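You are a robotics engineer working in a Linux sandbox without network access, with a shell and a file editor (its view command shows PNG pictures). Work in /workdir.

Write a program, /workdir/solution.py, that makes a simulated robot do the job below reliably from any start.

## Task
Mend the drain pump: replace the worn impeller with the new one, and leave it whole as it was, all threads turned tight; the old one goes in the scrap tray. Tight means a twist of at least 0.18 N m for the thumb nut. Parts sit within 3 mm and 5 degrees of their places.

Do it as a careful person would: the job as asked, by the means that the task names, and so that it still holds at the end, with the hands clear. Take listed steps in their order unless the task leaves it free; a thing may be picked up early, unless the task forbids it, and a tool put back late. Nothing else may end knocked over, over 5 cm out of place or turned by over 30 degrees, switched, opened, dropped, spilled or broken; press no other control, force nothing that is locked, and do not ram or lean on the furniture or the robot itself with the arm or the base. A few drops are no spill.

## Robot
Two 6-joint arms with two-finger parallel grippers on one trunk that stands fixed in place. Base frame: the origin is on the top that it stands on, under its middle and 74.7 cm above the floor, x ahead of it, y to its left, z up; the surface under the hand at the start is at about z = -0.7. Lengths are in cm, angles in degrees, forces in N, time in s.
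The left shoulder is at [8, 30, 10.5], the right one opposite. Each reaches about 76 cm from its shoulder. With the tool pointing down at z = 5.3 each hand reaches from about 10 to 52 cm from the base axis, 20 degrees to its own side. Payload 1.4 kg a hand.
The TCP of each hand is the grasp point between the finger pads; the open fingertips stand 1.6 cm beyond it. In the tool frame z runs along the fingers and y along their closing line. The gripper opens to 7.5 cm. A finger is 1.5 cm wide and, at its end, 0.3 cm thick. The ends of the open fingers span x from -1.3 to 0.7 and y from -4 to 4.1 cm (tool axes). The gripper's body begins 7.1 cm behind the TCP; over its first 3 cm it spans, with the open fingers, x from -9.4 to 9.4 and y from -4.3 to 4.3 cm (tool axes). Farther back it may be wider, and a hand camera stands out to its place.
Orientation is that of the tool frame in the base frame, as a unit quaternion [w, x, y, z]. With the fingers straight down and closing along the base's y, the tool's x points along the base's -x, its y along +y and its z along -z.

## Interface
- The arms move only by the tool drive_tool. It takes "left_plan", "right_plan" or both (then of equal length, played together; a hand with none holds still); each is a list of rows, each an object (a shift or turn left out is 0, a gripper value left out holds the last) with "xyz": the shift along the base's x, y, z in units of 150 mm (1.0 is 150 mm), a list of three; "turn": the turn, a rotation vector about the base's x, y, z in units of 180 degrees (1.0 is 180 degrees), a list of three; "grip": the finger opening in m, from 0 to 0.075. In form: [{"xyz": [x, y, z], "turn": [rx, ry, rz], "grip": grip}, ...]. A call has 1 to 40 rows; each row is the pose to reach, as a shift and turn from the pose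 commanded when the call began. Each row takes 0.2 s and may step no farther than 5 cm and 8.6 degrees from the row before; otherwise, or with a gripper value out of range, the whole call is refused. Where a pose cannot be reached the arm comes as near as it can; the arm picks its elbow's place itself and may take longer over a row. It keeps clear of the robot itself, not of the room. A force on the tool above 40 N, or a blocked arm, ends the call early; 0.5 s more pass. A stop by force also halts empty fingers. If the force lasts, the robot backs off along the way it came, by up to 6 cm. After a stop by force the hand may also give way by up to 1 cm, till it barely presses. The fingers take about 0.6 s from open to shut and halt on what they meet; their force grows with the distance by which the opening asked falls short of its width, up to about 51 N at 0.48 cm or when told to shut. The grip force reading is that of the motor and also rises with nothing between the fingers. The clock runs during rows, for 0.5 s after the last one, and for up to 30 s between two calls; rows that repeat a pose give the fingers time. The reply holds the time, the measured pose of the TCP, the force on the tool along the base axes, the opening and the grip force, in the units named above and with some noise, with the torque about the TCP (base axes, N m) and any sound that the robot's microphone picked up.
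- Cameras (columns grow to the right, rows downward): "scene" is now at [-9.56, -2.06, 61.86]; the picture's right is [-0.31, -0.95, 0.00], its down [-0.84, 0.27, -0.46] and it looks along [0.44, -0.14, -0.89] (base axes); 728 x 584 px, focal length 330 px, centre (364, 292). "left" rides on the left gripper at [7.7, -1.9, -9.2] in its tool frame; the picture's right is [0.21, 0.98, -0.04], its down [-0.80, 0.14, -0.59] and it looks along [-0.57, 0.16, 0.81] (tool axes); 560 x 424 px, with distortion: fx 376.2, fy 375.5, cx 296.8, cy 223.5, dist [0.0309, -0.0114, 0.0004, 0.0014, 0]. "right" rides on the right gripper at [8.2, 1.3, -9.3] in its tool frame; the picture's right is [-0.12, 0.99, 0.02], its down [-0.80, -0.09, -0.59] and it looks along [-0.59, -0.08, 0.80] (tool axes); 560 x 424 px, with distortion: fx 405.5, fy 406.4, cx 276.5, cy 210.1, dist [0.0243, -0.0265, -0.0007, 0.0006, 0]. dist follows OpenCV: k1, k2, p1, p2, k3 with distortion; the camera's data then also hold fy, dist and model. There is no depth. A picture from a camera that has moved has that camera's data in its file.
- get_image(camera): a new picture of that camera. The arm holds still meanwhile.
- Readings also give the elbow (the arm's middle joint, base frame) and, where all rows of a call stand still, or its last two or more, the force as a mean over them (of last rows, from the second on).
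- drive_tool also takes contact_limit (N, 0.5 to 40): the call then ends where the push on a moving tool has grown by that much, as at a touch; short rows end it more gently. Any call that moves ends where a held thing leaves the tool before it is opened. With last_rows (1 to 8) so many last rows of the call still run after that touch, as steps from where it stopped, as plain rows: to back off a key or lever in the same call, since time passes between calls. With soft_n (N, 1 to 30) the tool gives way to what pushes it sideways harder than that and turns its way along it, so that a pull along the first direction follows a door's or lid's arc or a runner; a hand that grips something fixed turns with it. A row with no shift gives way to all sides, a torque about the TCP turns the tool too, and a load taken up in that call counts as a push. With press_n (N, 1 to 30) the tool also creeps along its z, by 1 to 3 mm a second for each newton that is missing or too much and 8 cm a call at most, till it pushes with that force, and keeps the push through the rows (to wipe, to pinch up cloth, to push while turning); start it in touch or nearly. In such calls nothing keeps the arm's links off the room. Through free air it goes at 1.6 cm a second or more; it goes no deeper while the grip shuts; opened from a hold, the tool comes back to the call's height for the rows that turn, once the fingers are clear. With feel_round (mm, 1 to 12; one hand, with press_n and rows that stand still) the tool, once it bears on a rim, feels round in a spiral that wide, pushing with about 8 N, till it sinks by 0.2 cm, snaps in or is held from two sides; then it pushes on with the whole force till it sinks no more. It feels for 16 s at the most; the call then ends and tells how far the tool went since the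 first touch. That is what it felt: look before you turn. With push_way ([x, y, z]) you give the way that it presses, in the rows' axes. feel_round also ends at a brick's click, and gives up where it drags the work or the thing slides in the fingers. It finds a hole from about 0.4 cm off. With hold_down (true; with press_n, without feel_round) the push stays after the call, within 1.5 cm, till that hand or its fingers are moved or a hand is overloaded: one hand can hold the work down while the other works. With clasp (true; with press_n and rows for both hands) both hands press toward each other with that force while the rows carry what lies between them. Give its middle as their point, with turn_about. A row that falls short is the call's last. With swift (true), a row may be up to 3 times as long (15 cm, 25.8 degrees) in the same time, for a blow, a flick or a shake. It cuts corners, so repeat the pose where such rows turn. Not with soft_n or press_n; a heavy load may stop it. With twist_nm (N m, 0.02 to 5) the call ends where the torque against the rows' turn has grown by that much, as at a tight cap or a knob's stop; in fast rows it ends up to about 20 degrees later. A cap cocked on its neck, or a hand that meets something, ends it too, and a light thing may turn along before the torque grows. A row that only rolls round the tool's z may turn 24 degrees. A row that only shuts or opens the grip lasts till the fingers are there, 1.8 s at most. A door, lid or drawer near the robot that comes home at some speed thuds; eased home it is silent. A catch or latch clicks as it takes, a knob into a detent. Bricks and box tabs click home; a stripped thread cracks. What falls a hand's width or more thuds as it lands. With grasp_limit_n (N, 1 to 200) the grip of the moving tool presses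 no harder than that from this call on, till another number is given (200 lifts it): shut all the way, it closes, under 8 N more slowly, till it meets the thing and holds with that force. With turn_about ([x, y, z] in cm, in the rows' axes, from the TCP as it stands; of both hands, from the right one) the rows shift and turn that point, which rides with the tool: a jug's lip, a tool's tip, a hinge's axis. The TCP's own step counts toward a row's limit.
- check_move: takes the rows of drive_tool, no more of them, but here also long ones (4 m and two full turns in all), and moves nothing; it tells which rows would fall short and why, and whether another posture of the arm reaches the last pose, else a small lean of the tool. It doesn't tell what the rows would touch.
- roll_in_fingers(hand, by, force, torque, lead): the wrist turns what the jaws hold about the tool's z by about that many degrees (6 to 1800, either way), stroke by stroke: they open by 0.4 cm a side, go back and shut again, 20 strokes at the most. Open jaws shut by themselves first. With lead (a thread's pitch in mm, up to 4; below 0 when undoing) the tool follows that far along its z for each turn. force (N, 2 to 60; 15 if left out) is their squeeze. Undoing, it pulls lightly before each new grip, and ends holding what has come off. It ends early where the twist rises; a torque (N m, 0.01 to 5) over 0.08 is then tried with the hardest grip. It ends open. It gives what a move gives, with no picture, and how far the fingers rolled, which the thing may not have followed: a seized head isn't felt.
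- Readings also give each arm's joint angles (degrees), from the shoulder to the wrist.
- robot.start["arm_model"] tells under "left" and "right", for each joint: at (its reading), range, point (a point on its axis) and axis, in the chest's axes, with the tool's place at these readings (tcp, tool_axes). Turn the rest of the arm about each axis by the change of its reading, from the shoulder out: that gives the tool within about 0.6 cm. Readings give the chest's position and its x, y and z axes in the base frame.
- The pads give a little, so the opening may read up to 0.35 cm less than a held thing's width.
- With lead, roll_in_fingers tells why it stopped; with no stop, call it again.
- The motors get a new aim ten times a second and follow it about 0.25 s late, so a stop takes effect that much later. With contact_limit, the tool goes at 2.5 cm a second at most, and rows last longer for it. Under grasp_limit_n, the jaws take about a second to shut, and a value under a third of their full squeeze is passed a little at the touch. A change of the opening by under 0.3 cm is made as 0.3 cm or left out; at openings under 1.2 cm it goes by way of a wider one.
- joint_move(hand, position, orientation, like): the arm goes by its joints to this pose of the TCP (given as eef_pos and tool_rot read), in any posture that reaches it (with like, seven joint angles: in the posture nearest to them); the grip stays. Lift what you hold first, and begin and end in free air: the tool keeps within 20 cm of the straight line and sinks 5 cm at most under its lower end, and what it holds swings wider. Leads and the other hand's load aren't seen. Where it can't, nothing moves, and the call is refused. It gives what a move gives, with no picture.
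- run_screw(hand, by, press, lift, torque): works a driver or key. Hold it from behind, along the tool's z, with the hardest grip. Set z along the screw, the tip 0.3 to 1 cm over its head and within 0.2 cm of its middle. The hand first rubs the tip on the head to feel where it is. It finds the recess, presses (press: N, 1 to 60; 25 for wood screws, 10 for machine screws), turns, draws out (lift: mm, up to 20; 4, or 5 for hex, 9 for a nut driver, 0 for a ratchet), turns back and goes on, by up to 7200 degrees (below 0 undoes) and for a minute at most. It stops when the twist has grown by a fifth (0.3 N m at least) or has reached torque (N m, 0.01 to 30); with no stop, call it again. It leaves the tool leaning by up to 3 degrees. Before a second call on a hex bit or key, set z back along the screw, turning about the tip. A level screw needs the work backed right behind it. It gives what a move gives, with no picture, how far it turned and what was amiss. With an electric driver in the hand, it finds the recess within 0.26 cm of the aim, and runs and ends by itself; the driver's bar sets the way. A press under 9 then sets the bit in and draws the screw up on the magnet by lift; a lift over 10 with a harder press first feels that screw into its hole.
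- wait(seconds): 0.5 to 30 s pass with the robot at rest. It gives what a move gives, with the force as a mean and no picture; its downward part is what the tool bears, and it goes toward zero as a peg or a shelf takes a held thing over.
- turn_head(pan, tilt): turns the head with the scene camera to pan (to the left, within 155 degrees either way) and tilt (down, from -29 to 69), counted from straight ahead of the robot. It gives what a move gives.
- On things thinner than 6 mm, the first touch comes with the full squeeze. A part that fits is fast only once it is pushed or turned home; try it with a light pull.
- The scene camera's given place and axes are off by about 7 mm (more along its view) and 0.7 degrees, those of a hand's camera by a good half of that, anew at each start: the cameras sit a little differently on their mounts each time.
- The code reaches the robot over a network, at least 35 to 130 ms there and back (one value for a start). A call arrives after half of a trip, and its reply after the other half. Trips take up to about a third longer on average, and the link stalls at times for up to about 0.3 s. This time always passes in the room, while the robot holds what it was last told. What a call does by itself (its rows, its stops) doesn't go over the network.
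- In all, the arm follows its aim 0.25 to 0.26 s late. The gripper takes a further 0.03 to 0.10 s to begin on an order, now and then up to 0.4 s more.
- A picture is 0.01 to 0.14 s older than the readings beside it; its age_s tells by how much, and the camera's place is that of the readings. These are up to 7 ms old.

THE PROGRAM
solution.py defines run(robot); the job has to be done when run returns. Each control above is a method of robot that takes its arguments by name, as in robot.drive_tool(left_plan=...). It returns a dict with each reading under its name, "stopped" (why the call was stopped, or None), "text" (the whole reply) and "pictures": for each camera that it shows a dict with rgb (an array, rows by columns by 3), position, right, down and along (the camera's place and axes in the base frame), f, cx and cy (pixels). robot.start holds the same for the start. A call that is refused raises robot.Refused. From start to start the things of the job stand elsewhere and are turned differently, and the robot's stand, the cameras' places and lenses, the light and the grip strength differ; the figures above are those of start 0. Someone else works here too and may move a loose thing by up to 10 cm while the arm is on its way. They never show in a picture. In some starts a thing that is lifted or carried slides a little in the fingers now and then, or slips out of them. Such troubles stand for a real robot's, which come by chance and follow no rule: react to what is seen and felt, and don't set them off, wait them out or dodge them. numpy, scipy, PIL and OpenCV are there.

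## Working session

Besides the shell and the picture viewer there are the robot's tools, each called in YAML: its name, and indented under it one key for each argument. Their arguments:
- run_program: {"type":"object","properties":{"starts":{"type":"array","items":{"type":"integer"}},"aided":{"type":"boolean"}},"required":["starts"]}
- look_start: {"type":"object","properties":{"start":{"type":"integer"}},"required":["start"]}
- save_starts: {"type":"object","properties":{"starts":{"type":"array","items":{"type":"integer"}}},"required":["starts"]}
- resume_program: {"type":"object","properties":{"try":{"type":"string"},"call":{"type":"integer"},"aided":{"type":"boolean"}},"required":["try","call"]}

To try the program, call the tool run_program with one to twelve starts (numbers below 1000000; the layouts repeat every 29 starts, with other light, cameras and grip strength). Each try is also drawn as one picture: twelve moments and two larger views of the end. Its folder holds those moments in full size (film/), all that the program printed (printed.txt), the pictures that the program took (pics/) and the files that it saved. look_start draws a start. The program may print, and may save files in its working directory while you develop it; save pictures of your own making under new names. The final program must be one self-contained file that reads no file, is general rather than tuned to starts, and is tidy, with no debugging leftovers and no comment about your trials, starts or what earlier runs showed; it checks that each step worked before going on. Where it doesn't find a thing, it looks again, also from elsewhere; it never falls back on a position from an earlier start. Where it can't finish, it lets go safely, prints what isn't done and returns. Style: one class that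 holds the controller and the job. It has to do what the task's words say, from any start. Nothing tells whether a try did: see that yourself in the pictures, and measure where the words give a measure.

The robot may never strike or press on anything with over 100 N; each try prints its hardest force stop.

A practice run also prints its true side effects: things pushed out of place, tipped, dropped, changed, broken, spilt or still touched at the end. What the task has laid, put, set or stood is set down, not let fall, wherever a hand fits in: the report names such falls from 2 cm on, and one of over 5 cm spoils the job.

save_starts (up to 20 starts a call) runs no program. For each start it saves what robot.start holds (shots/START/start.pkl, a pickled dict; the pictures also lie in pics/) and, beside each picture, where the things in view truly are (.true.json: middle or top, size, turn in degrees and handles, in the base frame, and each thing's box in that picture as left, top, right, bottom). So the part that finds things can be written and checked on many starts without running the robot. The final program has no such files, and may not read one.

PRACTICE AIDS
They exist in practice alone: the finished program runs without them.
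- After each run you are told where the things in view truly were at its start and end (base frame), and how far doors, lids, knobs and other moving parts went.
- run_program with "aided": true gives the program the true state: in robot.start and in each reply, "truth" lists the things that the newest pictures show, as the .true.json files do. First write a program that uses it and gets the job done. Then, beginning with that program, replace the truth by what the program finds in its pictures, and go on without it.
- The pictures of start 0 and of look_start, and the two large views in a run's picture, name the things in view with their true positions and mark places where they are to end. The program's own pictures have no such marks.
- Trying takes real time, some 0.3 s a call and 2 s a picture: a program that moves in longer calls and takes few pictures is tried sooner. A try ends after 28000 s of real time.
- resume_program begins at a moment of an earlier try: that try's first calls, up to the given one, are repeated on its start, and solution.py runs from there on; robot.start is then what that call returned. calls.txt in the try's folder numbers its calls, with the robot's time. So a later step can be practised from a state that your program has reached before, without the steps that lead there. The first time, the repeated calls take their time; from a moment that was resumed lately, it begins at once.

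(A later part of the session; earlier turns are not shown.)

run_program:
  starts: [285,1154,1058,1035,1134,1091,1114,1069,1078,1097,1080,1047]
  aided: false

```text
start 285: the program ran to its end; ended at 713 s after 452 calls; force stops 0; side effects: none; picture: runs/054_start285/film.png
truly, at the start (base frame, cm): new impeller middle [14.2, 0.2, 0.8], turned 44.0 degrees; pump housing middle [17.5, 13.8, 8.4], turned -104.0 degrees; clamp bar middle [18.9, 13.4, 9.1], turned -104.0 degrees; thumb nut middle [20.2, 18.3, 9.9], turned 47.0 degrees; thumb nut middle [17.7, 8.5, 9.9], turned 178.0 degrees; scrap top [18.0, -14.5, 0.0], turned -92.0 degrees; dust filter middle [36.1, -22.3, 0.5], turned -39.0 degrees; leaflet middle [46.5, 5.0, 12.4], turned -121.0 degrees; scrap tray middle [18.0, -14.5, 1.1], turned -92.0 degrees
truly, at the end (base frame, cm): pump housing middle [17.4, 13.8, 8.4], turned -104.0 degrees; clamp bar middle [18.9, 13.3, 9.1], turned -105.0 degrees; thumb nut middle [20.2, 18.3, 9.9], turned -76.0 degrees; thumb nut middle [17.7, 8.5, 9.9], turned -14.0 degrees; worn impeller middle [18.0, -12.8, 1.2], turned -122.0 degrees; scrap top [18.0, -14.5, 0.0], turned -92.0 degrees; dust filter middle [36.1, -22.3, 0.5], turned -39.0 degrees; scrap tray middle [18.0, -14.5, 1.1], turned -92.0 degrees; leaflet middle [46.5, 5.0, 12.4], turned -121.0 degrees; trim sleeve middle [-3.7, -14.5, 2.5], turned -86.0 degrees
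The pump is mended.

start 1154: the program ran to its end; ended at 739 s after 439 calls; force stops 0; side effects: none; picture: runs/054_start1154/film.png
truly, at the start (base frame, cm): new impeller middle [15.1, 0.6, 0.9], turned -61.0 degrees; pump housing middle [17.7, -17.6, 8.3], turned -94.0 degrees; clamp bar middle [19.1, -17.7, 9.0], turned -94.0 degrees; thumb nut middle [19.5, -12.8, 9.8], turned -24.0 degrees; thumb nut middle [18.8, -22.6, 9.9], turned 137.0 degrees; leaflet middle [44.0, -21.0, 13.1], turned -98.0 degrees; scrap tray middle [22.3, -46.4, 1.3], turned -92.0 degrees; dust filter middle [43.6, -50.8, 0.7], turned -36.0 degrees; trim sleeve middle [-1.2, -49.3, 2.7], turned -40.0 degrees
truly, at the end (base frame, cm): pump housing middle [17.6, -17.6, 8.3], turned -93.0 degrees; clamp bar middle [19.1, -17.6, 9.0], turned -94.0 degrees; thumb nut middle [19.5, -12.8, 9.7], turned -9.0 degrees; thumb nut middle [18.8, -22.6, 9.7], turned -43.0 degrees; worn impeller middle [22.3, -46.5, 1.3], turned 178.0 degrees; scrap top [22.3, -46.4, 0.2], turned -92.0 degrees; leaflet middle [44.0, -21.0, 13.1], turned -98.0 degrees; scrap tray middle [22.3, -46.4, 1.3], turned -92.0 degrees; dust filter middle [43.6, -50.8, 0.7], turned -36.0 degrees; trim sleeve middle [-1.2, -49.3, 2.7], turned -40.0 degrees
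The pump is mended.

start 1058: the program ran to its end; ended at 696 s after 427 calls; force stops 0; side effects: none; picture: runs/054_start1058/film.png
truly, at the start (base frame, cm): new impeller middle [13.8, 6.3, 0.5], turned 113.0 degrees; pump housing middle [17.6, 17.2, 8.5], turned -93.0 degrees; clamp bar middle [19.2, 17.1, 9.3], turned -93.0 degrees; thumb nut middle [19.5, 22.5, 10.2], turned 79.0 degrees; thumb nut middle [18.9, 11.7, 10.1], turned -93.0 degrees; scrap top [23.1, -12.2, -0.3], turned -84.0 degrees; leaflet middle [48.5, 24.0, 13.1], turned -110.0 degrees; dust filter middle [40.5, -18.8, 0.1], turned -64.0 degrees; scrap tray middle [23.1, -12.2, 0.8], turned -84.0 degrees; trim sleeve middle [-0.9, -14.5, 2.2], turned -83.0 degrees
truly, at the end (base frame, cm): pump housing middle [17.5, 17.2, 8.5], turned -93.0 degrees; clamp bar middle [19.1, 17.2, 9.3], turned -94.0 degrees; shaft clip middle [19.2, 17.1, 8.7], turned -79.0 degrees; thumb nut middle [19.5, 22.5, 10.1], turned -175.0 degrees; thumb nut middle [18.9, 11.7, 10.1], turned 60.0 degrees; worn impeller middle [22.7, -10.0, 0.9], turned -130.0 degrees; scrap top [23.1, -12.2, -0.3], turned -84.0 degrees; dust filter middle [40.5, -18.8, 0.1], turned -64.0 degrees; leaflet middle [48.5, 24.0, 13.1], turned -110.0 degrees; scrap tray middle [23.1, -12.2, 0.8], turned -84.0 degrees; trim sleeve middle [-0.9, -14.5, 2.2], turned -83.0 degrees
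The pump is mended.

start 1035: the program ran to its end; ended at 721 s after 443 calls; force stops 0; side effects: none; picture: runs/054_start1035/film.png
truly, at the start (base frame, cm): new impeller middle [24.4, 37.2, 0.4], turned 120.0 degrees; pump housing middle [17.7, 18.7, 8.0], turned -91.0 degrees; clamp bar middle [19.2, 18.7, 8.8], turned -91.0 degrees; thumb nut middle [19.3, 23.8, 9.6], turned -91.0 degrees; thumb nut middle [19.1, 13.5, 9.6], turned -91.0 degrees; scrap top [25.5, -7.1, -0.4], turned -94.0 degrees; leaflet middle [48.3, 24.7, 13.5], turned -103.0 degrees; dust filter middle [38.8, -12.0, 0.1], turned -95.0 degrees; scrap tray middle [25.5, -7.1, 0.7], turned -94.0 degrees; trim sleeve middle [7.1, -10.8, 2.1], turned -69.0 degrees
truly, at the end (base frame, cm): pump housing middle [17.6, 18.7, 8.0], turned -92.0 degrees; clamp bar middle [19.1, 18.7, 8.8], turned -91.0 degrees; shaft clip middle [19.2, 18.7, 8.3], turned -92.0 degrees; thumb nut middle [19.3, 23.8, 9.6], turned 126.0 degrees; thumb nut middle [19.1, 13.5, 9.6], turned 9.0 degrees; worn impeller middle [25.4, -7.1, 0.8], turned -109.0 degrees; scrap top [25.5, -7.1, -0.4], turned -94.0 degrees; leaflet middle [48.3, 24.7, 13.5], turned -103.0 degrees; dust filter middle [38.8, -12.0, 0.1], turned -95.0 degrees; scrap tray middle [25.5, -7.1, 0.7], turned -94.0 degrees; trim sleeve middle [7.1, -10.8, 2.1], turned -69.0 degrees
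The pump is mended.

start 1134: the program ran to its end; ended at 731 s after 449 calls; force stops 0; side effects: none; picture: runs/054_start1134/film.png
truly, at the start (base frame, cm): new impeller middle [22.5, 37.2, 0.5], turned -124.0 degrees; pump housing middle [17.4, 14.7, 8.4], turned -88.0 degrees; clamp bar middle [19.0, 14.7, 9.2], turned -88.0 degrees; thumb nut middle [18.8, 20.1, 10.0], turned 112.0 degrees; thumb nut middle [19.2, 9.4, 10.0], turned 8.0 degrees; scrap top [25.6, -10.6, -0.3], turned -83.0 degrees; dust filter middle [38.7, -20.1, 0.1], turned -33.0 degrees; leaflet middle [48.6, 17.3, 13.4], turned -88.0 degrees; scrap tray middle [25.6, -10.6, 0.8], turned -83.0 degrees; trim sleeve middle [7.5, -13.4, 2.2], turned -78.0 degrees
truly, at the end (base frame, cm): pump housing middle [17.3, 14.7, 8.4], turned -88.0 degrees; clamp bar middle [18.9, 14.7, 9.2], turned -88.0 degrees; shaft clip middle [19.0, 14.7, 8.6], turned -104.0 degrees; thumb nut middle [18.8, 20.1, 10.0], turned -123.0 degrees; thumb nut middle [19.2, 9.4, 10.0], turned -49.0 degrees; worn impeller middle [25.3, -8.8, 0.9], turned -113.0 degrees; scrap top [25.6, -10.6, -0.3], turned -83.0 degrees; leaflet middle [48.6, 17.3, 13.4], turned -88.0 degrees; dust filter middle [38.7, -20.1, 0.1], turned -33.0 degrees; scrap tray middle [25.6, -10.6, 0.8], turned -83.0 degrees; trim sleeve middle [7.5, -13.4, 2.2], turned -78.0 degrees
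The pump is mended.

start 1091: the program ran to its end; ended at 709 s after 451 calls; force stops 0; side effects: none; picture: runs/054_start1091/film.png
truly, at the start (base frame, cm): new impeller middle [27.0, 35.5, 0.9], turned 65.0 degrees; pump housing middle [17.2, 12.2, 8.1], turned -91.0 degrees; clamp bar middle [18.7, 12.1, 8.8], turned -91.0 degrees; thumb nut middle [18.8, 17.0, 9.6], turned 24.0 degrees; thumb nut middle [18.6, 7.3, 9.6], turned -133.0 degrees; scrap top [24.3, -13.5, 0.2], turned -86.0 degrees; dust filter middle [36.0, -24.7, 0.6], turned -111.0 degrees; leaflet middle [49.7, 15.1, 12.8], turned -107.0 degrees; scrap tray middle [24.3, -13.5, 1.3], turned -86.0 degrees; trim sleeve middle [-1.5, -17.7, 2.7], turned -136.0 degrees
truly, at the end (base frame, cm): pump housing middle [17.2, 12.1, 8.1], turned -91.0 degrees; clamp bar middle [18.6, 12.1, 8.8], turned -91.0 degrees; thumb nut middle [18.8, 17.0, 9.6], turned -88.0 degrees; thumb nut middle [18.6, 7.3, 9.6], turned -22.0 degrees; worn impeller middle [24.6, -12.4, 1.3], turned -116.0 degrees; scrap top [24.3, -13.5, 0.2], turned -86.0 degrees; dust filter middle [36.0, -24.7, 0.6], turned -111.0 degrees; leaflet middle [49.7, 15.1, 12.8], turned -107.0 degrees; scrap tray middle [24.3, -13.5, 1.3], turned -86.0 degrees; trim sleeve middle [-1.5, -17.7, 2.7], turned -136.0 degrees
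The pump is mended.

start 1114: the program ran to its end; ended at 726 s after 448 calls; force stops 0; side effects: none; picture: runs/054_start1114/film.png
truly, at the start (base frame, cm): new impeller middle [11.8, -19.3, 0.7], turned 136.0 degrees; pump housing middle [20.1, -12.6, 8.0], turned -76.0 degrees; clamp bar middle [21.6, -12.3, 8.7], turned -76.0 degrees; thumb nut middle [20.4, -7.6, 9.4], turned 58.0 degrees; thumb nut middle [22.8, -16.9, 9.4], turned -76.0 degrees; scrap top [33.5, -35.7, 0.0], turned -75.0 degrees; scrap tray middle [33.5, -35.7, 1.1], turned -75.0 degrees; dust filter middle [55.1, -35.7, 0.4], turned -60.0 degrees; leaflet middle [41.6, -0.5, 12.4], turned -71.0 degrees; trim sleeve middle [14.2, -46.3, 2.5], turned -49.0 degrees
truly, at the end (base frame, cm): pump housing middle [20.1, -12.6, 8.0], turned -76.0 degrees; clamp bar middle [21.5, -12.3, 8.7], turned -76.0 degrees; thumb nut middle [20.4, -7.6, 9.4], turned -150.0 degrees; thumb nut middle [22.8, -16.9, 9.4], turned -50.0 degrees; worn impeller middle [33.9, -37.6, 1.1], turned -90.0 degrees; scrap top [33.5, -35.7, 0.0], turned -75.0 degrees; scrap tray middle [33.5, -35.7, 1.1], turned -75.0 degrees; leaflet middle [41.6, -0.5, 12.4], turned -71.0 degrees; dust filter middle [55.1, -35.7, 0.4], turned -60.0 degrees
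The pump is mended.

start 1069: the program ran to its end; ended at 761 s after 480 calls; force stops 0; side effects: none; picture: runs/054_start1069/film.png
truly, at the start (base frame, cm): new impeller middle [26.2, 7.8, 0.9], turned 136.0 degrees; pump housing middle [16.2, -6.7, 8.5], turned -85.0 degrees; clamp bar middle [17.7, -6.6, 9.2], turned -85.0 degrees; thumb nut middle [17.2, -1.5, 10.1], turned -50.0 degrees; thumb nut middle [18.2, -11.7, 10.0], turned -85.0 degrees; scrap top [26.9, -32.8, 0.1], turned -79.0 degrees; dust filter middle [41.0, -37.4, 0.5], turned -28.0 degrees; scrap tray middle [26.9, -32.8, 1.2], turned -79.0 degrees; leaflet middle [45.6, 7.6, 13.3], turned -81.0 degrees; trim sleeve middle [1.4, -43.2, 2.6], turned -122.0 degrees
truly, at the end (base frame, cm): pump housing middle [16.2, -6.8, 8.5], turned -85.0 degrees; clamp bar middle [17.7, -6.7, 9.2], turned -85.0 degrees; thumb nut middle [17.2, -1.5, 10.0], turned -179.0 degrees; thumb nut middle [18.2, -11.7, 10.0], turned -78.0 degrees; worn impeller middle [26.5, -30.8, 1.3], turned -117.0 degrees; scrap top [26.9, -32.8, 0.1], turned -79.0 degrees; scrap tray middle [26.9, -32.8, 1.2], turned -79.0 degrees; dust filter middle [41.0, -37.4, 0.5], turned -28.0 degrees; leaflet middle [45.6, 7.6, 13.3], turned -81.0 degrees; trim sleeve middle [1.4, -43.2, 2.6], turned -122.0 degrees
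The pump is mended.

start 1078: the program ran to its end; ended at 773 s after 490 calls; force stops 0; side effects: none; picture: runs/054_start1078/film.png
truly, at the start (base frame, cm): new impeller middle [30.3, -21.8, 0.5], turned -130.0 degrees; pump housing middle [27.7, -35.7, 7.9], turned -49.0 degrees; clamp bar middle [28.8, -34.7, 8.6], turned -49.0 degrees; thumb nut middle [25.6, -31.0, 9.3], turned -49.0 degrees; thumb nut middle [32.1, -38.4, 9.4], turned -155.0 degrees; scrap top [39.5, -45.2, -0.2], turned 38.0 degrees; scrap tray middle [39.5, -45.2, 0.9], turned 38.0 degrees; leaflet middle [47.1, -9.8, 12.8], turned -37.0 degrees; dust filter middle [72.9, -42.1, 0.2], turned 8.0 degrees; trim sleeve middle [42.1, -67.3, 2.3], turned -2.0 degrees
truly, at the end (base frame, cm): pump housing middle [27.7, -35.6, 7.9], turned -49.0 degrees; clamp bar middle [28.8, -34.7, 8.6], turned -49.0 degrees; thumb nut middle [25.6, -31.0, 9.3], turned -113.0 degrees; thumb nut middle [32.1, -38.4, 9.3], turned 172.0 degrees; worn impeller middle [41.1, -44.1, 0.9], turned -83.0 degrees; scrap tray middle [39.5, -45.2, 0.9], turned 38.0 degrees; leaflet middle [47.1, -9.8, 12.8], turned -37.0 degrees; trim sleeve middle [42.1, -67.3, 2.3], turned -2.0 degrees
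The pump is mended.

start 1097: the program ran to its end; ended at 770 s after 476 calls; force stops 0; side effects: none; picture: runs/054_start1097/film.png
truly, at the start (base frame, cm): new impeller middle [14.2, 0.2, 0.8], turned 44.0 degrees; pump housing middle [17.5, 13.8, 8.4], turned -104.0 degrees; clamp bar middle [18.9, 13.4, 9.1], turned -104.0 degrees; thumb nut middle [20.2, 18.3, 9.9], turned 47.0 degrees; thumb nut middle [17.7, 8.5, 9.9], turned 178.0 degrees; scrap top [18.0, -14.5, 0.0], turned -92.0 degrees; dust filter middle [36.1, -22.3, 0.5], turned -39.0 degrees; leaflet middle [46.5, 5.0, 12.4], turned -121.0 degrees; scrap tray middle [18.0, -14.5, 1.1], turned -92.0 degrees
truly, at the end (base frame, cm): pump housing middle [17.4, 13.8, 8.4], turned -105.0 degrees; clamp bar middle [18.8, 13.3, 9.1], turned -105.0 degrees; thumb nut middle [20.2, 18.3, 9.9], turned -54.0 degrees; thumb nut middle [17.7, 8.5, 9.9], turned -24.0 degrees; worn impeller middle [18.3, -13.1, 1.2], turned -137.0 degrees; scrap top [18.0, -14.5, 0.0], turned -92.0 degrees; dust filter middle [36.1, -22.3, 0.5], turned -39.0 degrees; scrap tray middle [18.0, -14.5, 1.1], turned -92.0 degrees; leaflet middle [46.5, 5.0, 12.4], turned -121.0 degrees; trim sleeve middle [-3.7, -14.5, 2.5], turned -86.0 degrees
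Mishap: the clamp bar slipped out of the fingers.
The pump is mended.

start 1080: the program ran to its end; ended at 726 s after 459 calls; force stops 0; side effects: none; picture: runs/054_start1080/film.png
truly, at the start (base frame, cm): new impeller middle [26.9, 20.0, 0.4], turned 129.0 degrees; pump housing middle [15.6, 10.1, 7.7], turned -98.0 degrees; clamp bar middle [17.0, 9.9, 8.4], turned -98.0 degrees; thumb nut middle [17.7, 14.8, 9.3], turned -179.0 degrees; thumb nut middle [16.4, 5.1, 9.2], turned -98.0 degrees; scrap top [19.0, -15.2, -0.4], turned -92.0 degrees; dust filter middle [35.3, -27.9, 0.1], turned -50.0 degrees; leaflet middle [46.5, 15.9, 13.3], turned -96.0 degrees; scrap tray middle [19.0, -15.2, 0.7], turned -92.0 degrees
truly, at the end (base frame, cm): new impeller middle [17.1, 9.9, 6.1], turned 83.0 degrees; pump housing middle [15.5, 10.1, 7.7], turned -98.0 degrees; clamp bar middle [16.9, 9.9, 8.4], turned -98.0 degrees; shaft clip middle [17.0, 9.9, 7.9], turned -98.0 degrees; thumb nut middle [17.7, 14.8, 9.2], turned 56.0 degrees; thumb nut middle [16.4, 5.1, 9.2], turned 62.0 degrees; worn impeller middle [19.3, -13.6, 0.8], turned -122.0 degrees; scrap top [19.0, -15.2, -0.4], turned -92.0 degrees; dust filter middle [35.3, -27.9, 0.1], turned -50.0 degrees; leaflet middle [46.5, 15.9, 13.3], turned -96.0 degrees; scrap tray middle [19.0, -15.2, 0.7], turned -92.0 degrees; trim sleeve middle [-6.4, -21.6, 2.1], turned -132.0 degrees
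The pump is mended.

start 1047: the program ran to its end; ended at 723 s after 454 calls; force stops 0; side effects: none; picture: runs/054_start1047/film.png
truly, at the start (base frame, cm): new impeller middle [22.5, 37.2, 0.5], turned -124.0 degrees; pump housing middle [17.4, 14.7, 8.4], turned -88.0 degrees; clamp bar middle [19.0, 14.7, 9.2], turned -88.0 degrees; thumb nut middle [18.8, 20.1, 10.0], turned 112.0 degrees; thumb nut middle [19.2, 9.4, 10.0], turned 8.0 degrees; scrap top [25.6, -10.6, -0.3], turned -83.0 degrees; dust filter middle [38.7, -20.1, 0.1], turned -33.0 degrees; leaflet middle [48.6, 17.3, 13.4], turned -88.0 degrees; scrap tray middle [25.6, -10.6, 0.8], turned -83.0 degrees; trim sleeve middle [7.5, -13.4, 2.2], turned -78.0 degrees
truly, at the end (base frame, cm): pump housing middle [17.3, 14.6, 8.4], turned -88.0 degrees; clamp bar middle [18.9, 14.7, 9.2], turned -88.0 degrees; shaft clip middle [19.0, 14.7, 8.6], turned -104.0 degrees; thumb nut middle [18.8, 20.1, 10.0], turned -140.0 degrees; thumb nut middle [19.2, 9.4, 10.0], turned -17.0 degrees; worn impeller middle [25.6, -8.7, 0.9], turned -129.0 degrees; scrap top [25.6, -10.6, -0.3], turned -83.0 degrees; leaflet middle [48.6, 17.3, 13.4], turned -88.0 degrees; dust filter middle [38.7, -20.1, 0.1], turned -33.0 degrees; scrap tray middle [25.6, -10.6, 0.8], turned -83.0 degrees; trim sleeve middle [7.5, -13.4, 2.2], turned -78.0 degrees
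The pump is mended.
```

View /workdir/runs/054_start1097/film.png

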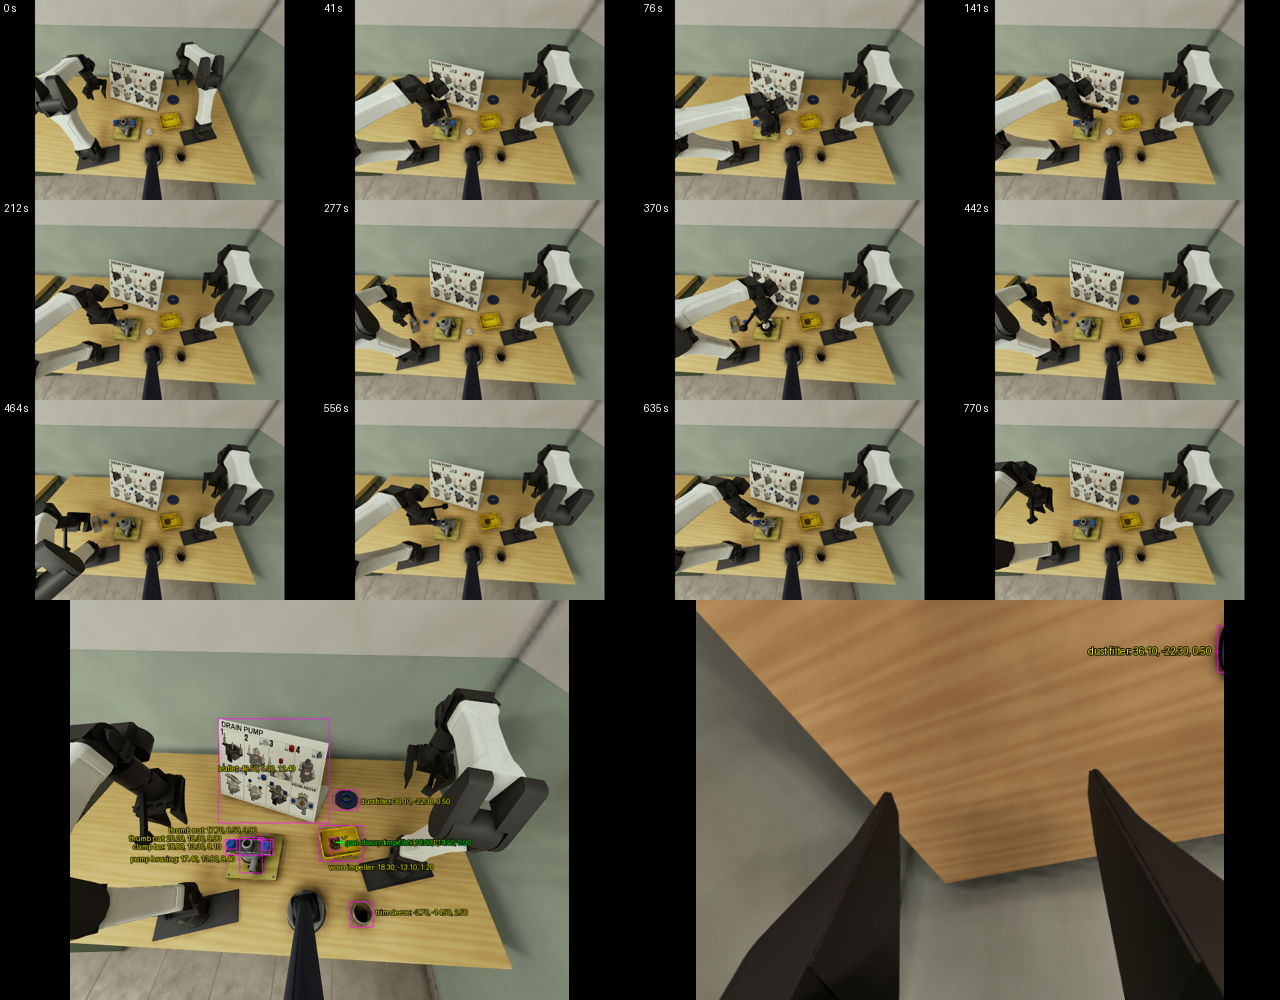

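```bash
cd /workdir && cp -r src src_045 && for d in runs/054_*; do echo $d; cat $d/printed.txt | head -5; done
```

```text
runs/054_start1035
The pump is mended.
runs/054_start1047
The pump is mended.
runs/054_start1058
The pump is mended.
runs/054_start1069
The pump is mended.
runs/054_start1078
The pump is mended.
runs/054_start1080
The pump is mended.
runs/054_start1091
The pump is mended.
runs/054_start1097
Mishap: the clamp bar slipped out of the fingers.
The pump is mended.
runs/054_start1114
The pump is mended.
runs/054_start1134
The pump is mended.
runs/054_start1154
The pump is mended.
runs/054_start285
The pump is mended.
```

run_program:
  starts: [297,298,299,300,301,302,303,304,305,306,307,1052]
  aided: false

```text
start 297: the program ran to its end; ended at 751 s after 458 calls; force stops 0; side effects: none; picture: runs/055_start297/film.png
truly, at the start (base frame, cm): new impeller middle [26.9, 20.0, 0.4], turned 129.0 degrees; pump housing middle [15.6, 10.1, 7.7], turned -98.0 degrees; clamp bar middle [17.0, 9.9, 8.4], turned -98.0 degrees; thumb nut middle [17.7, 14.8, 9.3], turned -179.0 degrees; thumb nut middle [16.4, 5.1, 9.2], turned -98.0 degrees; scrap top [19.0, -15.2, -0.4], turned -92.0 degrees; dust filter middle [35.3, -27.9, 0.1], turned -50.0 degrees; leaflet middle [46.5, 15.9, 13.3], turned -96.0 degrees; scrap tray middle [19.0, -15.2, 0.7], turned -92.0 degrees
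truly, at the end (base frame, cm): pump housing middle [15.5, 10.1, 7.7], turned -98.0 degrees; clamp bar middle [17.0, 10.0, 8.4], turned -98.0 degrees; shaft clip middle [17.0, 9.9, 7.9], turned -98.0 degrees; thumb nut middle [17.7, 14.8, 9.2], turned -51.0 degrees; thumb nut middle [16.4, 5.1, 9.2], turned 73.0 degrees; worn impeller middle [19.0, -13.3, 0.8], turned -92.0 degrees; scrap top [19.0, -15.2, -0.4], turned -92.0 degrees; dust filter middle [35.3, -27.9, 0.1], turned -50.0 degrees; leaflet middle [46.5, 15.9, 13.3], turned -96.0 degrees; scrap tray middle [19.0, -15.2, 0.7], turned -92.0 degrees; trim sleeve middle [-6.4, -21.6, 2.1], turned -132.0 degrees
The pump is mended.

start 298: the program ran to its end; ended at 747 s after 442 calls; force stops 0; side effects: none; picture: runs/055_start298/film.png
truly, at the start (base frame, cm): new impeller middle [8.7, 0.0, 0.3], turned -6.0 degrees; pump housing middle [16.6, -14.8, 8.2], turned -89.0 degrees; clamp bar middle [18.2, -14.7, 9.0], turned -89.0 degrees; thumb nut middle [18.2, -9.4, 9.8], turned -6.0 degrees; thumb nut middle [18.3, -20.1, 9.8], turned 32.0 degrees; scrap top [25.1, -41.6, -0.5], turned -103.0 degrees; scrap tray middle [25.1, -41.6, 0.6], turned -103.0 degrees; dust filter middle [43.1, -49.6, 0.0], turned -22.0 degrees; leaflet middle [38.1, -9.4, 13.3], turned -88.0 degrees; trim sleeve middle [-1.5, -49.7, 2.0], turned -119.0 degrees
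truly, at the end (base frame, cm): pump housing middle [16.6, -14.7, 8.2], turned -90.0 degrees; clamp bar middle [18.2, -14.7, 9.0], turned -90.0 degrees; thumb nut middle [18.2, -9.4, 9.8], turned 98.0 degrees; thumb nut middle [18.3, -20.1, 9.8], turned 97.0 degrees; worn impeller middle [25.1, -41.6, 0.7], turned -163.0 degrees; scrap top [25.1, -41.6, -0.5], turned -103.0 degrees; scrap tray middle [25.1, -41.6, 0.6], turned -103.0 degrees; leaflet middle [38.1, -9.4, 13.3], turned -88.0 degrees; dust filter middle [43.1, -49.6, 0.0], turned -22.0 degrees; trim sleeve middle [-1.5, -49.7, 2.0], turned -119.0 degrees
The pump is mended.

start 299: the program ran to its end; ended at 764 s after 441 calls; force stops 0; side effects: none; picture: runs/055_start299/film.png
truly, at the start (base frame, cm): new impeller middle [11.1, 1.5, 0.9], turned 67.0 degrees; pump housing middle [13.4, -13.6, 8.9], turned -96.0 degrees; clamp bar middle [15.0, -13.8, 9.7], turned -96.0 degrees; thumb nut middle [15.7, -8.4, 10.6], turned -129.0 degrees; thumb nut middle [14.4, -19.2, 10.6], turned -147.0 degrees; dust filter middle [39.2, -49.8, 0.5], turned -65.0 degrees; leaflet middle [43.2, -7.2, 12.3], turned -114.0 degrees; scrap tray middle [17.7, -42.2, 1.2], turned -93.0 degrees
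truly, at the end (base frame, cm): pump housing middle [13.4, -13.6, 8.9], turned -97.0 degrees; clamp bar middle [15.0, -13.8, 9.7], turned -97.0 degrees; thumb nut middle [15.7, -8.4, 10.5], turned 151.0 degrees; thumb nut middle [14.4, -19.2, 10.5], turned 90.0 degrees; worn impeller middle [17.8, -42.2, 1.3], turned 131.0 degrees; scrap tray middle [17.7, -42.2, 1.2], turned -93.0 degrees; dust filter middle [39.2, -49.8, 0.5], turned -65.0 degrees; leaflet middle [43.2, -7.2, 12.3], turned -114.0 degrees; trim sleeve middle [-8.1, -42.9, 2.6], turned -66.0 degrees
The pump is mended.

start 300: the program ran to its end; ended at 663 s after 426 calls; force stops 0; side effects: none; picture: runs/055_start300/film.png
truly, at the start (base frame, cm): new impeller middle [30.7, -15.9, 0.8], turned -102.0 degrees; pump housing middle [21.4, -34.2, 8.4], turned -84.0 degrees; clamp bar middle [22.9, -34.1, 9.1], turned -84.0 degrees; thumb nut middle [22.4, -29.0, 9.9], turned -84.0 degrees; thumb nut middle [23.5, -39.1, 9.9], turned -152.0 degrees; scrap top [31.5, -58.4, 0.0], turned -90.0 degrees; trim sleeve middle [10.6, -64.3, 2.5], turned -101.0 degrees; scrap tray middle [31.5, -58.4, 1.1], turned -90.0 degrees; dust filter middle [54.8, -66.5, 0.5], turned -57.0 degrees
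truly, at the end (base frame, cm): pump housing middle [21.4, -34.2, 8.4], turned -84.0 degrees; clamp bar middle [22.9, -34.0, 9.1], turned -85.0 degrees; shaft clip middle [22.9, -34.1, 8.6], turned -99.0 degrees; thumb nut middle [22.4, -29.0, 9.9], turned -27.0 degrees; thumb nut middle [23.5, -39.1, 9.9], turned -34.0 degrees; worn impeller middle [31.6, -56.2, 1.2], turned -105.0 degrees; scrap top [31.5, -58.4, 0.0], turned -90.0 degrees; leaflet middle [51.4, -26.8, 13.4], turned -72.0 degrees; scrap tray middle [31.5, -58.4, 1.1], turned -90.0 degrees; trim sleeve middle [10.6, -64.3, 2.5], turned -101.0 degrees
The pump is mended.

start 301: the program ran to its end; ended at 756 s after 459 calls; force stops 0; side effects: none; picture: runs/055_start301/film.png
truly, at the start (base frame, cm): new impeller middle [36.9, 15.4, 0.7], turned -58.0 degrees; pump housing middle [19.7, 12.0, 8.3], turned -101.0 degrees; clamp bar middle [21.2, 11.7, 9.0], turned -101.0 degrees; thumb nut middle [22.2, 16.8, 9.9], turned 11.0 degrees; thumb nut middle [20.3, 6.7, 9.8], turned -101.0 degrees; scrap top [22.5, -14.0, -0.1], turned -97.0 degrees; dust filter middle [35.1, -28.3, 0.3], turned -71.0 degrees; leaflet middle [52.8, 7.8, 13.6], turned -100.0 degrees; scrap tray middle [22.5, -14.0, 1.0], turned -97.0 degrees; trim sleeve middle [2.6, -16.6, 2.4], turned -101.0 degrees
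truly, at the end (base frame, cm): pump housing middle [19.7, 12.0, 8.3], turned -101.0 degrees; clamp bar middle [21.1, 11.7, 9.0], turned -101.0 degrees; shaft clip middle [21.2, 11.7, 8.5], turned -101.0 degrees; thumb nut middle [22.2, 16.8, 9.8], turned -35.0 degrees; thumb nut middle [20.3, 6.7, 9.8], turned -93.0 degrees; worn impeller middle [23.1, -12.8, 1.1], turned -112.0 degrees; scrap top [22.5, -14.0, -0.1], turned -97.0 degrees; dust filter middle [35.1, -28.3, 0.3], turned -71.0 degrees; scrap tray middle [22.5, -14.0, 1.0], turned -97.0 degrees; trim sleeve middle [2.6, -16.6, 2.4], turned -101.0 degrees; leaflet middle [52.8, 7.8, 13.6], turned -100.0 degrees
The pump is mended.

start 302: the program ran to its end; ended at 728 s after 454 calls; force stops 0; side effects: none; picture: runs/055_start302/film.png
truly, at the start (base frame, cm): new impeller middle [11.8, -19.3, 0.7], turned 136.0 degrees; pump housing middle [20.1, -12.6, 8.0], turned -76.0 degrees; clamp bar middle [21.6, -12.3, 8.7], turned -76.0 degrees; thumb nut middle [20.4, -7.6, 9.4], turned 58.0 degrees; thumb nut middle [22.8, -16.9, 9.4], turned -76.0 degrees; scrap top [33.5, -35.7, 0.0], turned -75.0 degrees; scrap tray middle [33.5, -35.7, 1.1], turned -75.0 degrees; dust filter middle [55.1, -35.7, 0.4], turned -60.0 degrees; leaflet middle [41.6, -0.5, 12.4], turned -71.0 degrees; trim sleeve middle [14.2, -46.3, 2.5], turned -49.0 degrees
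truly, at the end (base frame, cm): pump housing middle [20.1, -12.6, 8.0], turned -76.0 degrees; clamp bar middle [21.5, -12.3, 8.7], turned -76.0 degrees; thumb nut middle [20.4, -7.6, 9.4], turned 176.0 degrees; thumb nut middle [22.8, -16.9, 9.4], turned -64.0 degrees; worn impeller middle [34.0, -37.7, 1.1], turned -89.0 degrees; scrap top [33.5, -35.7, 0.0], turned -75.0 degrees; scrap tray middle [33.5, -35.7, 1.1], turned -75.0 degrees; leaflet middle [41.6, -0.5, 12.4], turned -71.0 degrees; dust filter middle [55.1, -35.7, 0.4], turned -60.0 degrees
The pump is mended.

start 303: the program ran to its end; ended at 673 s after 438 calls; force stops 0; side effects: none; picture: runs/055_start303/film.png
truly, at the start (base frame, cm): new impeller middle [15.1, -22.6, 0.7], turned 55.0 degrees; pump housing middle [18.5, -9.5, 7.9], turned -80.0 degrees; clamp bar middle [19.9, -9.2, 8.6], turned -80.0 degrees; thumb nut middle [19.1, -4.5, 9.3], turned -80.0 degrees; thumb nut middle [20.7, -14.0, 9.3], turned -80.0 degrees; scrap top [30.6, -35.8, 0.0], turned -72.0 degrees; dust filter middle [45.5, -32.2, 0.4], turned -100.0 degrees; scrap tray middle [30.6, -35.8, 1.1], turned -72.0 degrees; leaflet middle [44.4, 1.5, 12.7], turned -61.0 degrees; trim sleeve middle [5.8, -46.1, 2.5], turned -38.0 degrees
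truly, at the end (base frame, cm): pump housing middle [18.4, -9.5, 7.9], turned -80.0 degrees; clamp bar middle [19.8, -9.2, 8.6], turned -80.0 degrees; thumb nut middle [19.1, -4.5, 9.3], turned 98.0 degrees; thumb nut middle [20.7, -14.0, 9.3], turned -177.0 degrees; worn impeller middle [29.9, -33.9, 1.1], turned -147.0 degrees; scrap top [30.6, -35.8, 0.0], turned -72.0 degrees; scrap tray middle [30.6, -35.8, 1.1], turned -72.0 degrees; dust filter middle [45.5, -32.2, 0.4], turned -100.0 degrees; leaflet middle [44.4, 1.5, 12.7], turned -61.0 degrees; trim sleeve middle [5.8, -46.1, 2.5], turned -38.0 degrees
The pump is mended.

start 304: the program ran to its end; ended at 702 s after 453 calls; force stops 0; side effects: none; picture: runs/055_start304/film.png
truly, at the start (base frame, cm): new impeller middle [13.8, 6.3, 0.5], turned 113.0 degrees; pump housing middle [17.6, 17.2, 8.5], turned -93.0 degrees; clamp bar middle [19.2, 17.1, 9.3], turned -93.0 degrees; thumb nut middle [19.5, 22.5, 10.2], turned 79.0 degrees; thumb nut middle [18.9, 11.7, 10.1], turned -93.0 degrees; scrap top [23.1, -12.2, -0.3], turned -84.0 degrees; leaflet middle [48.5, 24.0, 13.1], turned -110.0 degrees; dust filter middle [40.5, -18.8, 0.1], turned -64.0 degrees; scrap tray middle [23.1, -12.2, 0.8], turned -84.0 degrees; trim sleeve middle [-0.9, -14.5, 2.2], turned -83.0 degrees
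truly, at the end (base frame, cm): pump housing middle [17.5, 17.2, 8.5], turned -93.0 degrees; clamp bar middle [19.1, 17.1, 9.3], turned -94.0 degrees; shaft clip middle [19.2, 17.1, 8.7], turned -94.0 degrees; thumb nut middle [19.5, 22.5, 10.1], turned -165.0 degrees; thumb nut middle [18.9, 11.7, 10.1], turned 32.0 degrees; worn impeller middle [23.0, -10.4, 0.9], turned -130.0 degrees; scrap top [23.1, -12.2, -0.3], turned -84.0 degrees; leaflet middle [48.5, 24.0, 13.1], turned -110.0 degrees; scrap tray middle [23.1, -12.2, 0.8], turned -84.0 degrees; dust filter middle [40.5, -18.8, 0.1], turned -64.0 degrees; trim sleeve middle [-0.9, -14.5, 2.2], turned -83.0 degrees
The pump is mended.

start 305: the program ran to its end; ended at 849 s after 587 calls; force stops 0; side effects: none; picture: runs/055_start305/film.png
truly, at the start (base frame, cm): new impeller middle [13.9, 5.3, 0.7], turned -96.0 degrees; pump housing middle [13.1, 16.9, 8.0], turned -91.0 degrees; clamp bar middle [14.5, 16.9, 8.7], turned -91.0 degrees; thumb nut middle [14.6, 21.7, 9.6], turned -148.0 degrees; thumb nut middle [14.5, 12.0, 9.6], turned -140.0 degrees; scrap top [19.6, -11.5, 0.0], turned -95.0 degrees; leaflet middle [42.6, 24.4, 12.5], turned -96.0 degrees; dust filter middle [34.5, -15.4, 0.5], turned -36.0 degrees; scrap tray middle [19.6, -11.5, 1.1], turned -95.0 degrees
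truly, at the end (base frame, cm): pump housing middle [13.1, 16.8, 8.0], turned -91.0 degrees; clamp bar middle [14.5, 16.8, 8.7], turned -91.0 degrees; thumb nut middle [14.6, 21.7, 9.4], turned -63.0 degrees; thumb nut middle [14.5, 12.0, 9.4], turned 75.0 degrees; worn impeller middle [19.9, -9.6, 1.1], turned -125.0 degrees; scrap top [19.6, -11.5, 0.0], turned -95.0 degrees; leaflet middle [42.6, 24.4, 12.5], turned -96.0 degrees; dust filter middle [34.5, -15.4, 0.5], turned -36.0 degrees; scrap tray middle [19.6, -11.5, 1.1], turned -95.0 degrees; trim sleeve middle [-4.6, -13.5, 2.5], turned -127.0 degrees
The pump is mended.

start 306: the program ran to its end; ended at 718 s after 457 calls; force stops 0; side effects: none; picture: runs/055_start306/film.png
truly, at the start (base frame, cm): new impeller middle [25.7, -35.9, 0.9], turned -29.0 degrees; pump housing middle [18.7, -21.9, 8.9], turned -84.0 degrees; clamp bar middle [20.4, -21.8, 9.7], turned -84.0 degrees; thumb nut middle [19.8, -16.3, 10.5], turned -84.0 degrees; thumb nut middle [20.9, -27.2, 10.5], turned -84.0 degrees; leaflet middle [49.3, -20.4, 13.0], turned -89.0 degrees; scrap tray middle [29.2, -48.7, 1.1], turned -71.0 degrees; dust filter middle [50.6, -49.0, 0.5], turned -88.0 degrees; trim sleeve middle [5.8, -56.0, 2.5], turned -39.0 degrees
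truly, at the end (base frame, cm): pump housing middle [18.7, -22.0, 8.9], turned -84.0 degrees; clamp bar middle [20.3, -21.9, 9.7], turned -84.0 degrees; thumb nut middle [19.8, -16.3, 10.5], turned -68.0 degrees; thumb nut middle [20.9, -27.2, 10.5], turned -79.0 degrees; worn impeller middle [29.8, -50.8, 1.3], turned -160.0 degrees; scrap top [29.2, -48.7, 0.0], turned -71.0 degrees; scrap tray middle [29.2, -48.7, 1.1], turned -71.0 degrees; leaflet middle [49.3, -20.4, 13.0], turned -89.0 degrees; trim sleeve middle [5.8, -56.0, 2.5], turned -39.0 degrees; dust filter middle [50.6, -49.0, 0.5], turned -88.0 degrees
The pump is mended.

start 307: the program ran to its end; ended at 681 s after 431 calls; force stops 0; side effects: none; picture: runs/055_start307/film.png
truly, at the start (base frame, cm): new impeller middle [17.0, -0.3, 0.5], turned 153.0 degrees; pump housing middle [16.3, -16.1, 8.4], turned -98.0 degrees; clamp bar middle [17.9, -16.3, 9.2], turned -98.0 degrees; thumb nut middle [18.7, -11.0, 10.2], turned 22.0 degrees; thumb nut middle [17.1, -21.7, 10.0], turned -98.0 degrees; leaflet middle [45.5, -22.7, 11.7], turned -86.0 degrees; scrap tray middle [19.8, -44.7, 0.7], turned -101.0 degrees; dust filter middle [38.6, -56.2, 0.1], turned -98.0 degrees; trim sleeve middle [-1.4, -46.0, 2.1], turned -57.0 degrees
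truly, at the end (base frame, cm): pump housing middle [16.3, -16.1, 8.4], turned -98.0 degrees; clamp bar middle [17.8, -16.3, 9.2], turned -98.0 degrees; thumb nut middle [18.7, -11.0, 10.0], turned -65.0 degrees; thumb nut middle [17.1, -21.7, 10.0], turned 49.0 degrees; worn impeller middle [19.5, -46.7, 0.9], turned 124.0 degrees; scrap top [19.8, -44.6, -0.4], turned -101.0 degrees; leaflet middle [45.5, -22.7, 11.7], turned -86.0 degrees; scrap tray middle [19.8, -44.6, 0.7], turned -101.0 degrees; trim sleeve middle [-1.4, -46.0, 2.1], turned -57.0 degrees; dust filter middle [38.6, -56.2, 0.1], turned -98.0 degrees
The pump is mended.

start 1052: the program ran to its end; ended at 726 s after 429 calls; force stops 0; side effects: none; picture: runs/055_start1052/film.png
truly, at the start (base frame, cm): new impeller middle [8.7, 0.0, 0.3], turned -6.0 degrees; pump housing middle [16.6, -14.8, 8.2], turned -89.0 degrees; clamp bar middle [18.2, -14.7, 9.0], turned -89.0 degrees; thumb nut middle [18.2, -9.4, 9.8], turned -6.0 degrees; thumb nut middle [18.3, -20.1, 9.8], turned 32.0 degrees; scrap top [25.1, -41.6, -0.5], turned -103.0 degrees; scrap tray middle [25.1, -41.6, 0.6], turned -103.0 degrees; dust filter middle [43.1, -49.6, 0.0], turned -22.0 degrees; leaflet middle [38.1, -9.4, 13.3], turned -88.0 degrees; trim sleeve middle [-1.5, -49.7, 2.0], turned -119.0 degrees
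truly, at the end (base frame, cm): pump housing middle [16.6, -14.8, 8.2], turned -89.0 degrees; clamp bar middle [18.2, -14.8, 9.0], turned -90.0 degrees; thumb nut middle [18.2, -9.4, 9.8], turned 92.0 degrees; thumb nut middle [18.3, -20.1, 9.8], turned 83.0 degrees; worn impeller middle [25.2, -41.6, 0.7], turned -163.0 degrees; scrap top [25.1, -41.6, -0.5], turned -103.0 degrees; scrap tray middle [25.1, -41.6, 0.6], turned -103.0 degrees; leaflet middle [38.1, -9.4, 13.3], turned -88.0 degrees; dust filter middle [43.1, -49.6, 0.0], turned -22.0 degrees; trim sleeve middle [-1.5, -49.7, 2.0], turned -119.0 degrees
The pump is mended.
```

```bash
cd /workdir && ls runs/055_start305 && tail -25 runs/055_start305/calls.txt | cut -c1-220; grep -n -i -E "TIGHT|twist" solution.py | head -30
```

```text
calls.txt
film
film.png
pics
printed.txt
solution.py
563 822.9 s drive_tool
564 824.1 s drive_tool
565 825.3 s drive_tool
566 826.4 s drive_tool
567 827.6 s drive_tool
568 828.8 s drive_tool
569 829.9 s drive_tool
570 831.1 s drive_tool
571 832.3 s drive_tool
572 833.5 s drive_tool
573 834.6 s drive_tool
574 835.8 s drive_tool
575 837.0 s drive_tool
576 838.1 s drive_tool
577 839.3 s drive_tool
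578 840.6 s drive_tool
579 841.7 s drive_tool
580 842.5 s drive_tool
581 843.5 s drive_tool
582 844.8 s drive_tool
583 844.9 s get_image
584 845.8 s drive_tool
585 846.5 s drive_tool
586 847.3 s drive_tool
587 849.4 s drive_tool
77:    way, twist = place(end) - place(start), rotation(end @ inv(start))
78:    count = int(max(norm(way) / step, norm(twist) / (6 * DEG))) + 1
80:    return shift(share * way) @ turn(share * twist, place(start)) @ start
602:TIGHT = 0.18
767:                twist = rotation(target @ inv(arm.command))
768:                if norm(twist - last) > np.pi:
769:                    twist *= 1 - 2 * np.pi / norm(twist)
770:                last = twist
772:                             "turn": (twist / np.pi).round(7).tolist()})
786:        if stopped and "twist_nm" not in options:
804:            twist = rotation(goal @ inv(tool))
805:            twist *= abs(twist) > np.array([0.7, 0.7, 8 * within]) * DEG
806:            if norm((there - here) * (1, 1, 0.4)) < within and not twist.any():
808:            aim = shift(there - here) @ turn(twist, here) @ self.aim()
967:        twist = (0.5 if part is self.bar else 3) * DEG
968:        firm = self.fit([view], [part], sight_line, np.array([0.2, 0.03, 0.02, 0.01, 0.02, twist]), 2)
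969:        slid = self.fit([view], [part], sight_line, np.array([0.4, 0.03, 0.4, 0.02, 0.1, twist]), 15)
972:            far = self.fit([view], [part], tool, np.array([1, 0.05, 1, 0.02, 0.15, twist]), 150)
1563:    def screw_tight(self, nut):
1564:        """Run a nut down its stud till it resists, then tighten it."""
1572:            if snug and self.tighten(poses[::-1][:35]):
1574:            snug = self.swing(poses[::-1], twist_nm=0.2) or self.read("wrist_torque")[2] > 0.18
1576:        raise RuntimeError("the thumb nut doesn't get tight")
1578:    def tighten(self, poses):
1579:        """Turn a gripped nut on in small steps; tells whether the twist got well over TIGHT."""
1580:        twists = [0]
1583:            twists.append(self.read("wrist_torque")[2])
1584:            if np.mean(twists[-2:]) >= 2.2 * TIGHT:
1586:        return np.sort(twists)[-2:].mean() >= 1.8 * TIGHT
1685:        twist = size / STUD * np.sin(rows / 2.3) * (part is self.bar)
```

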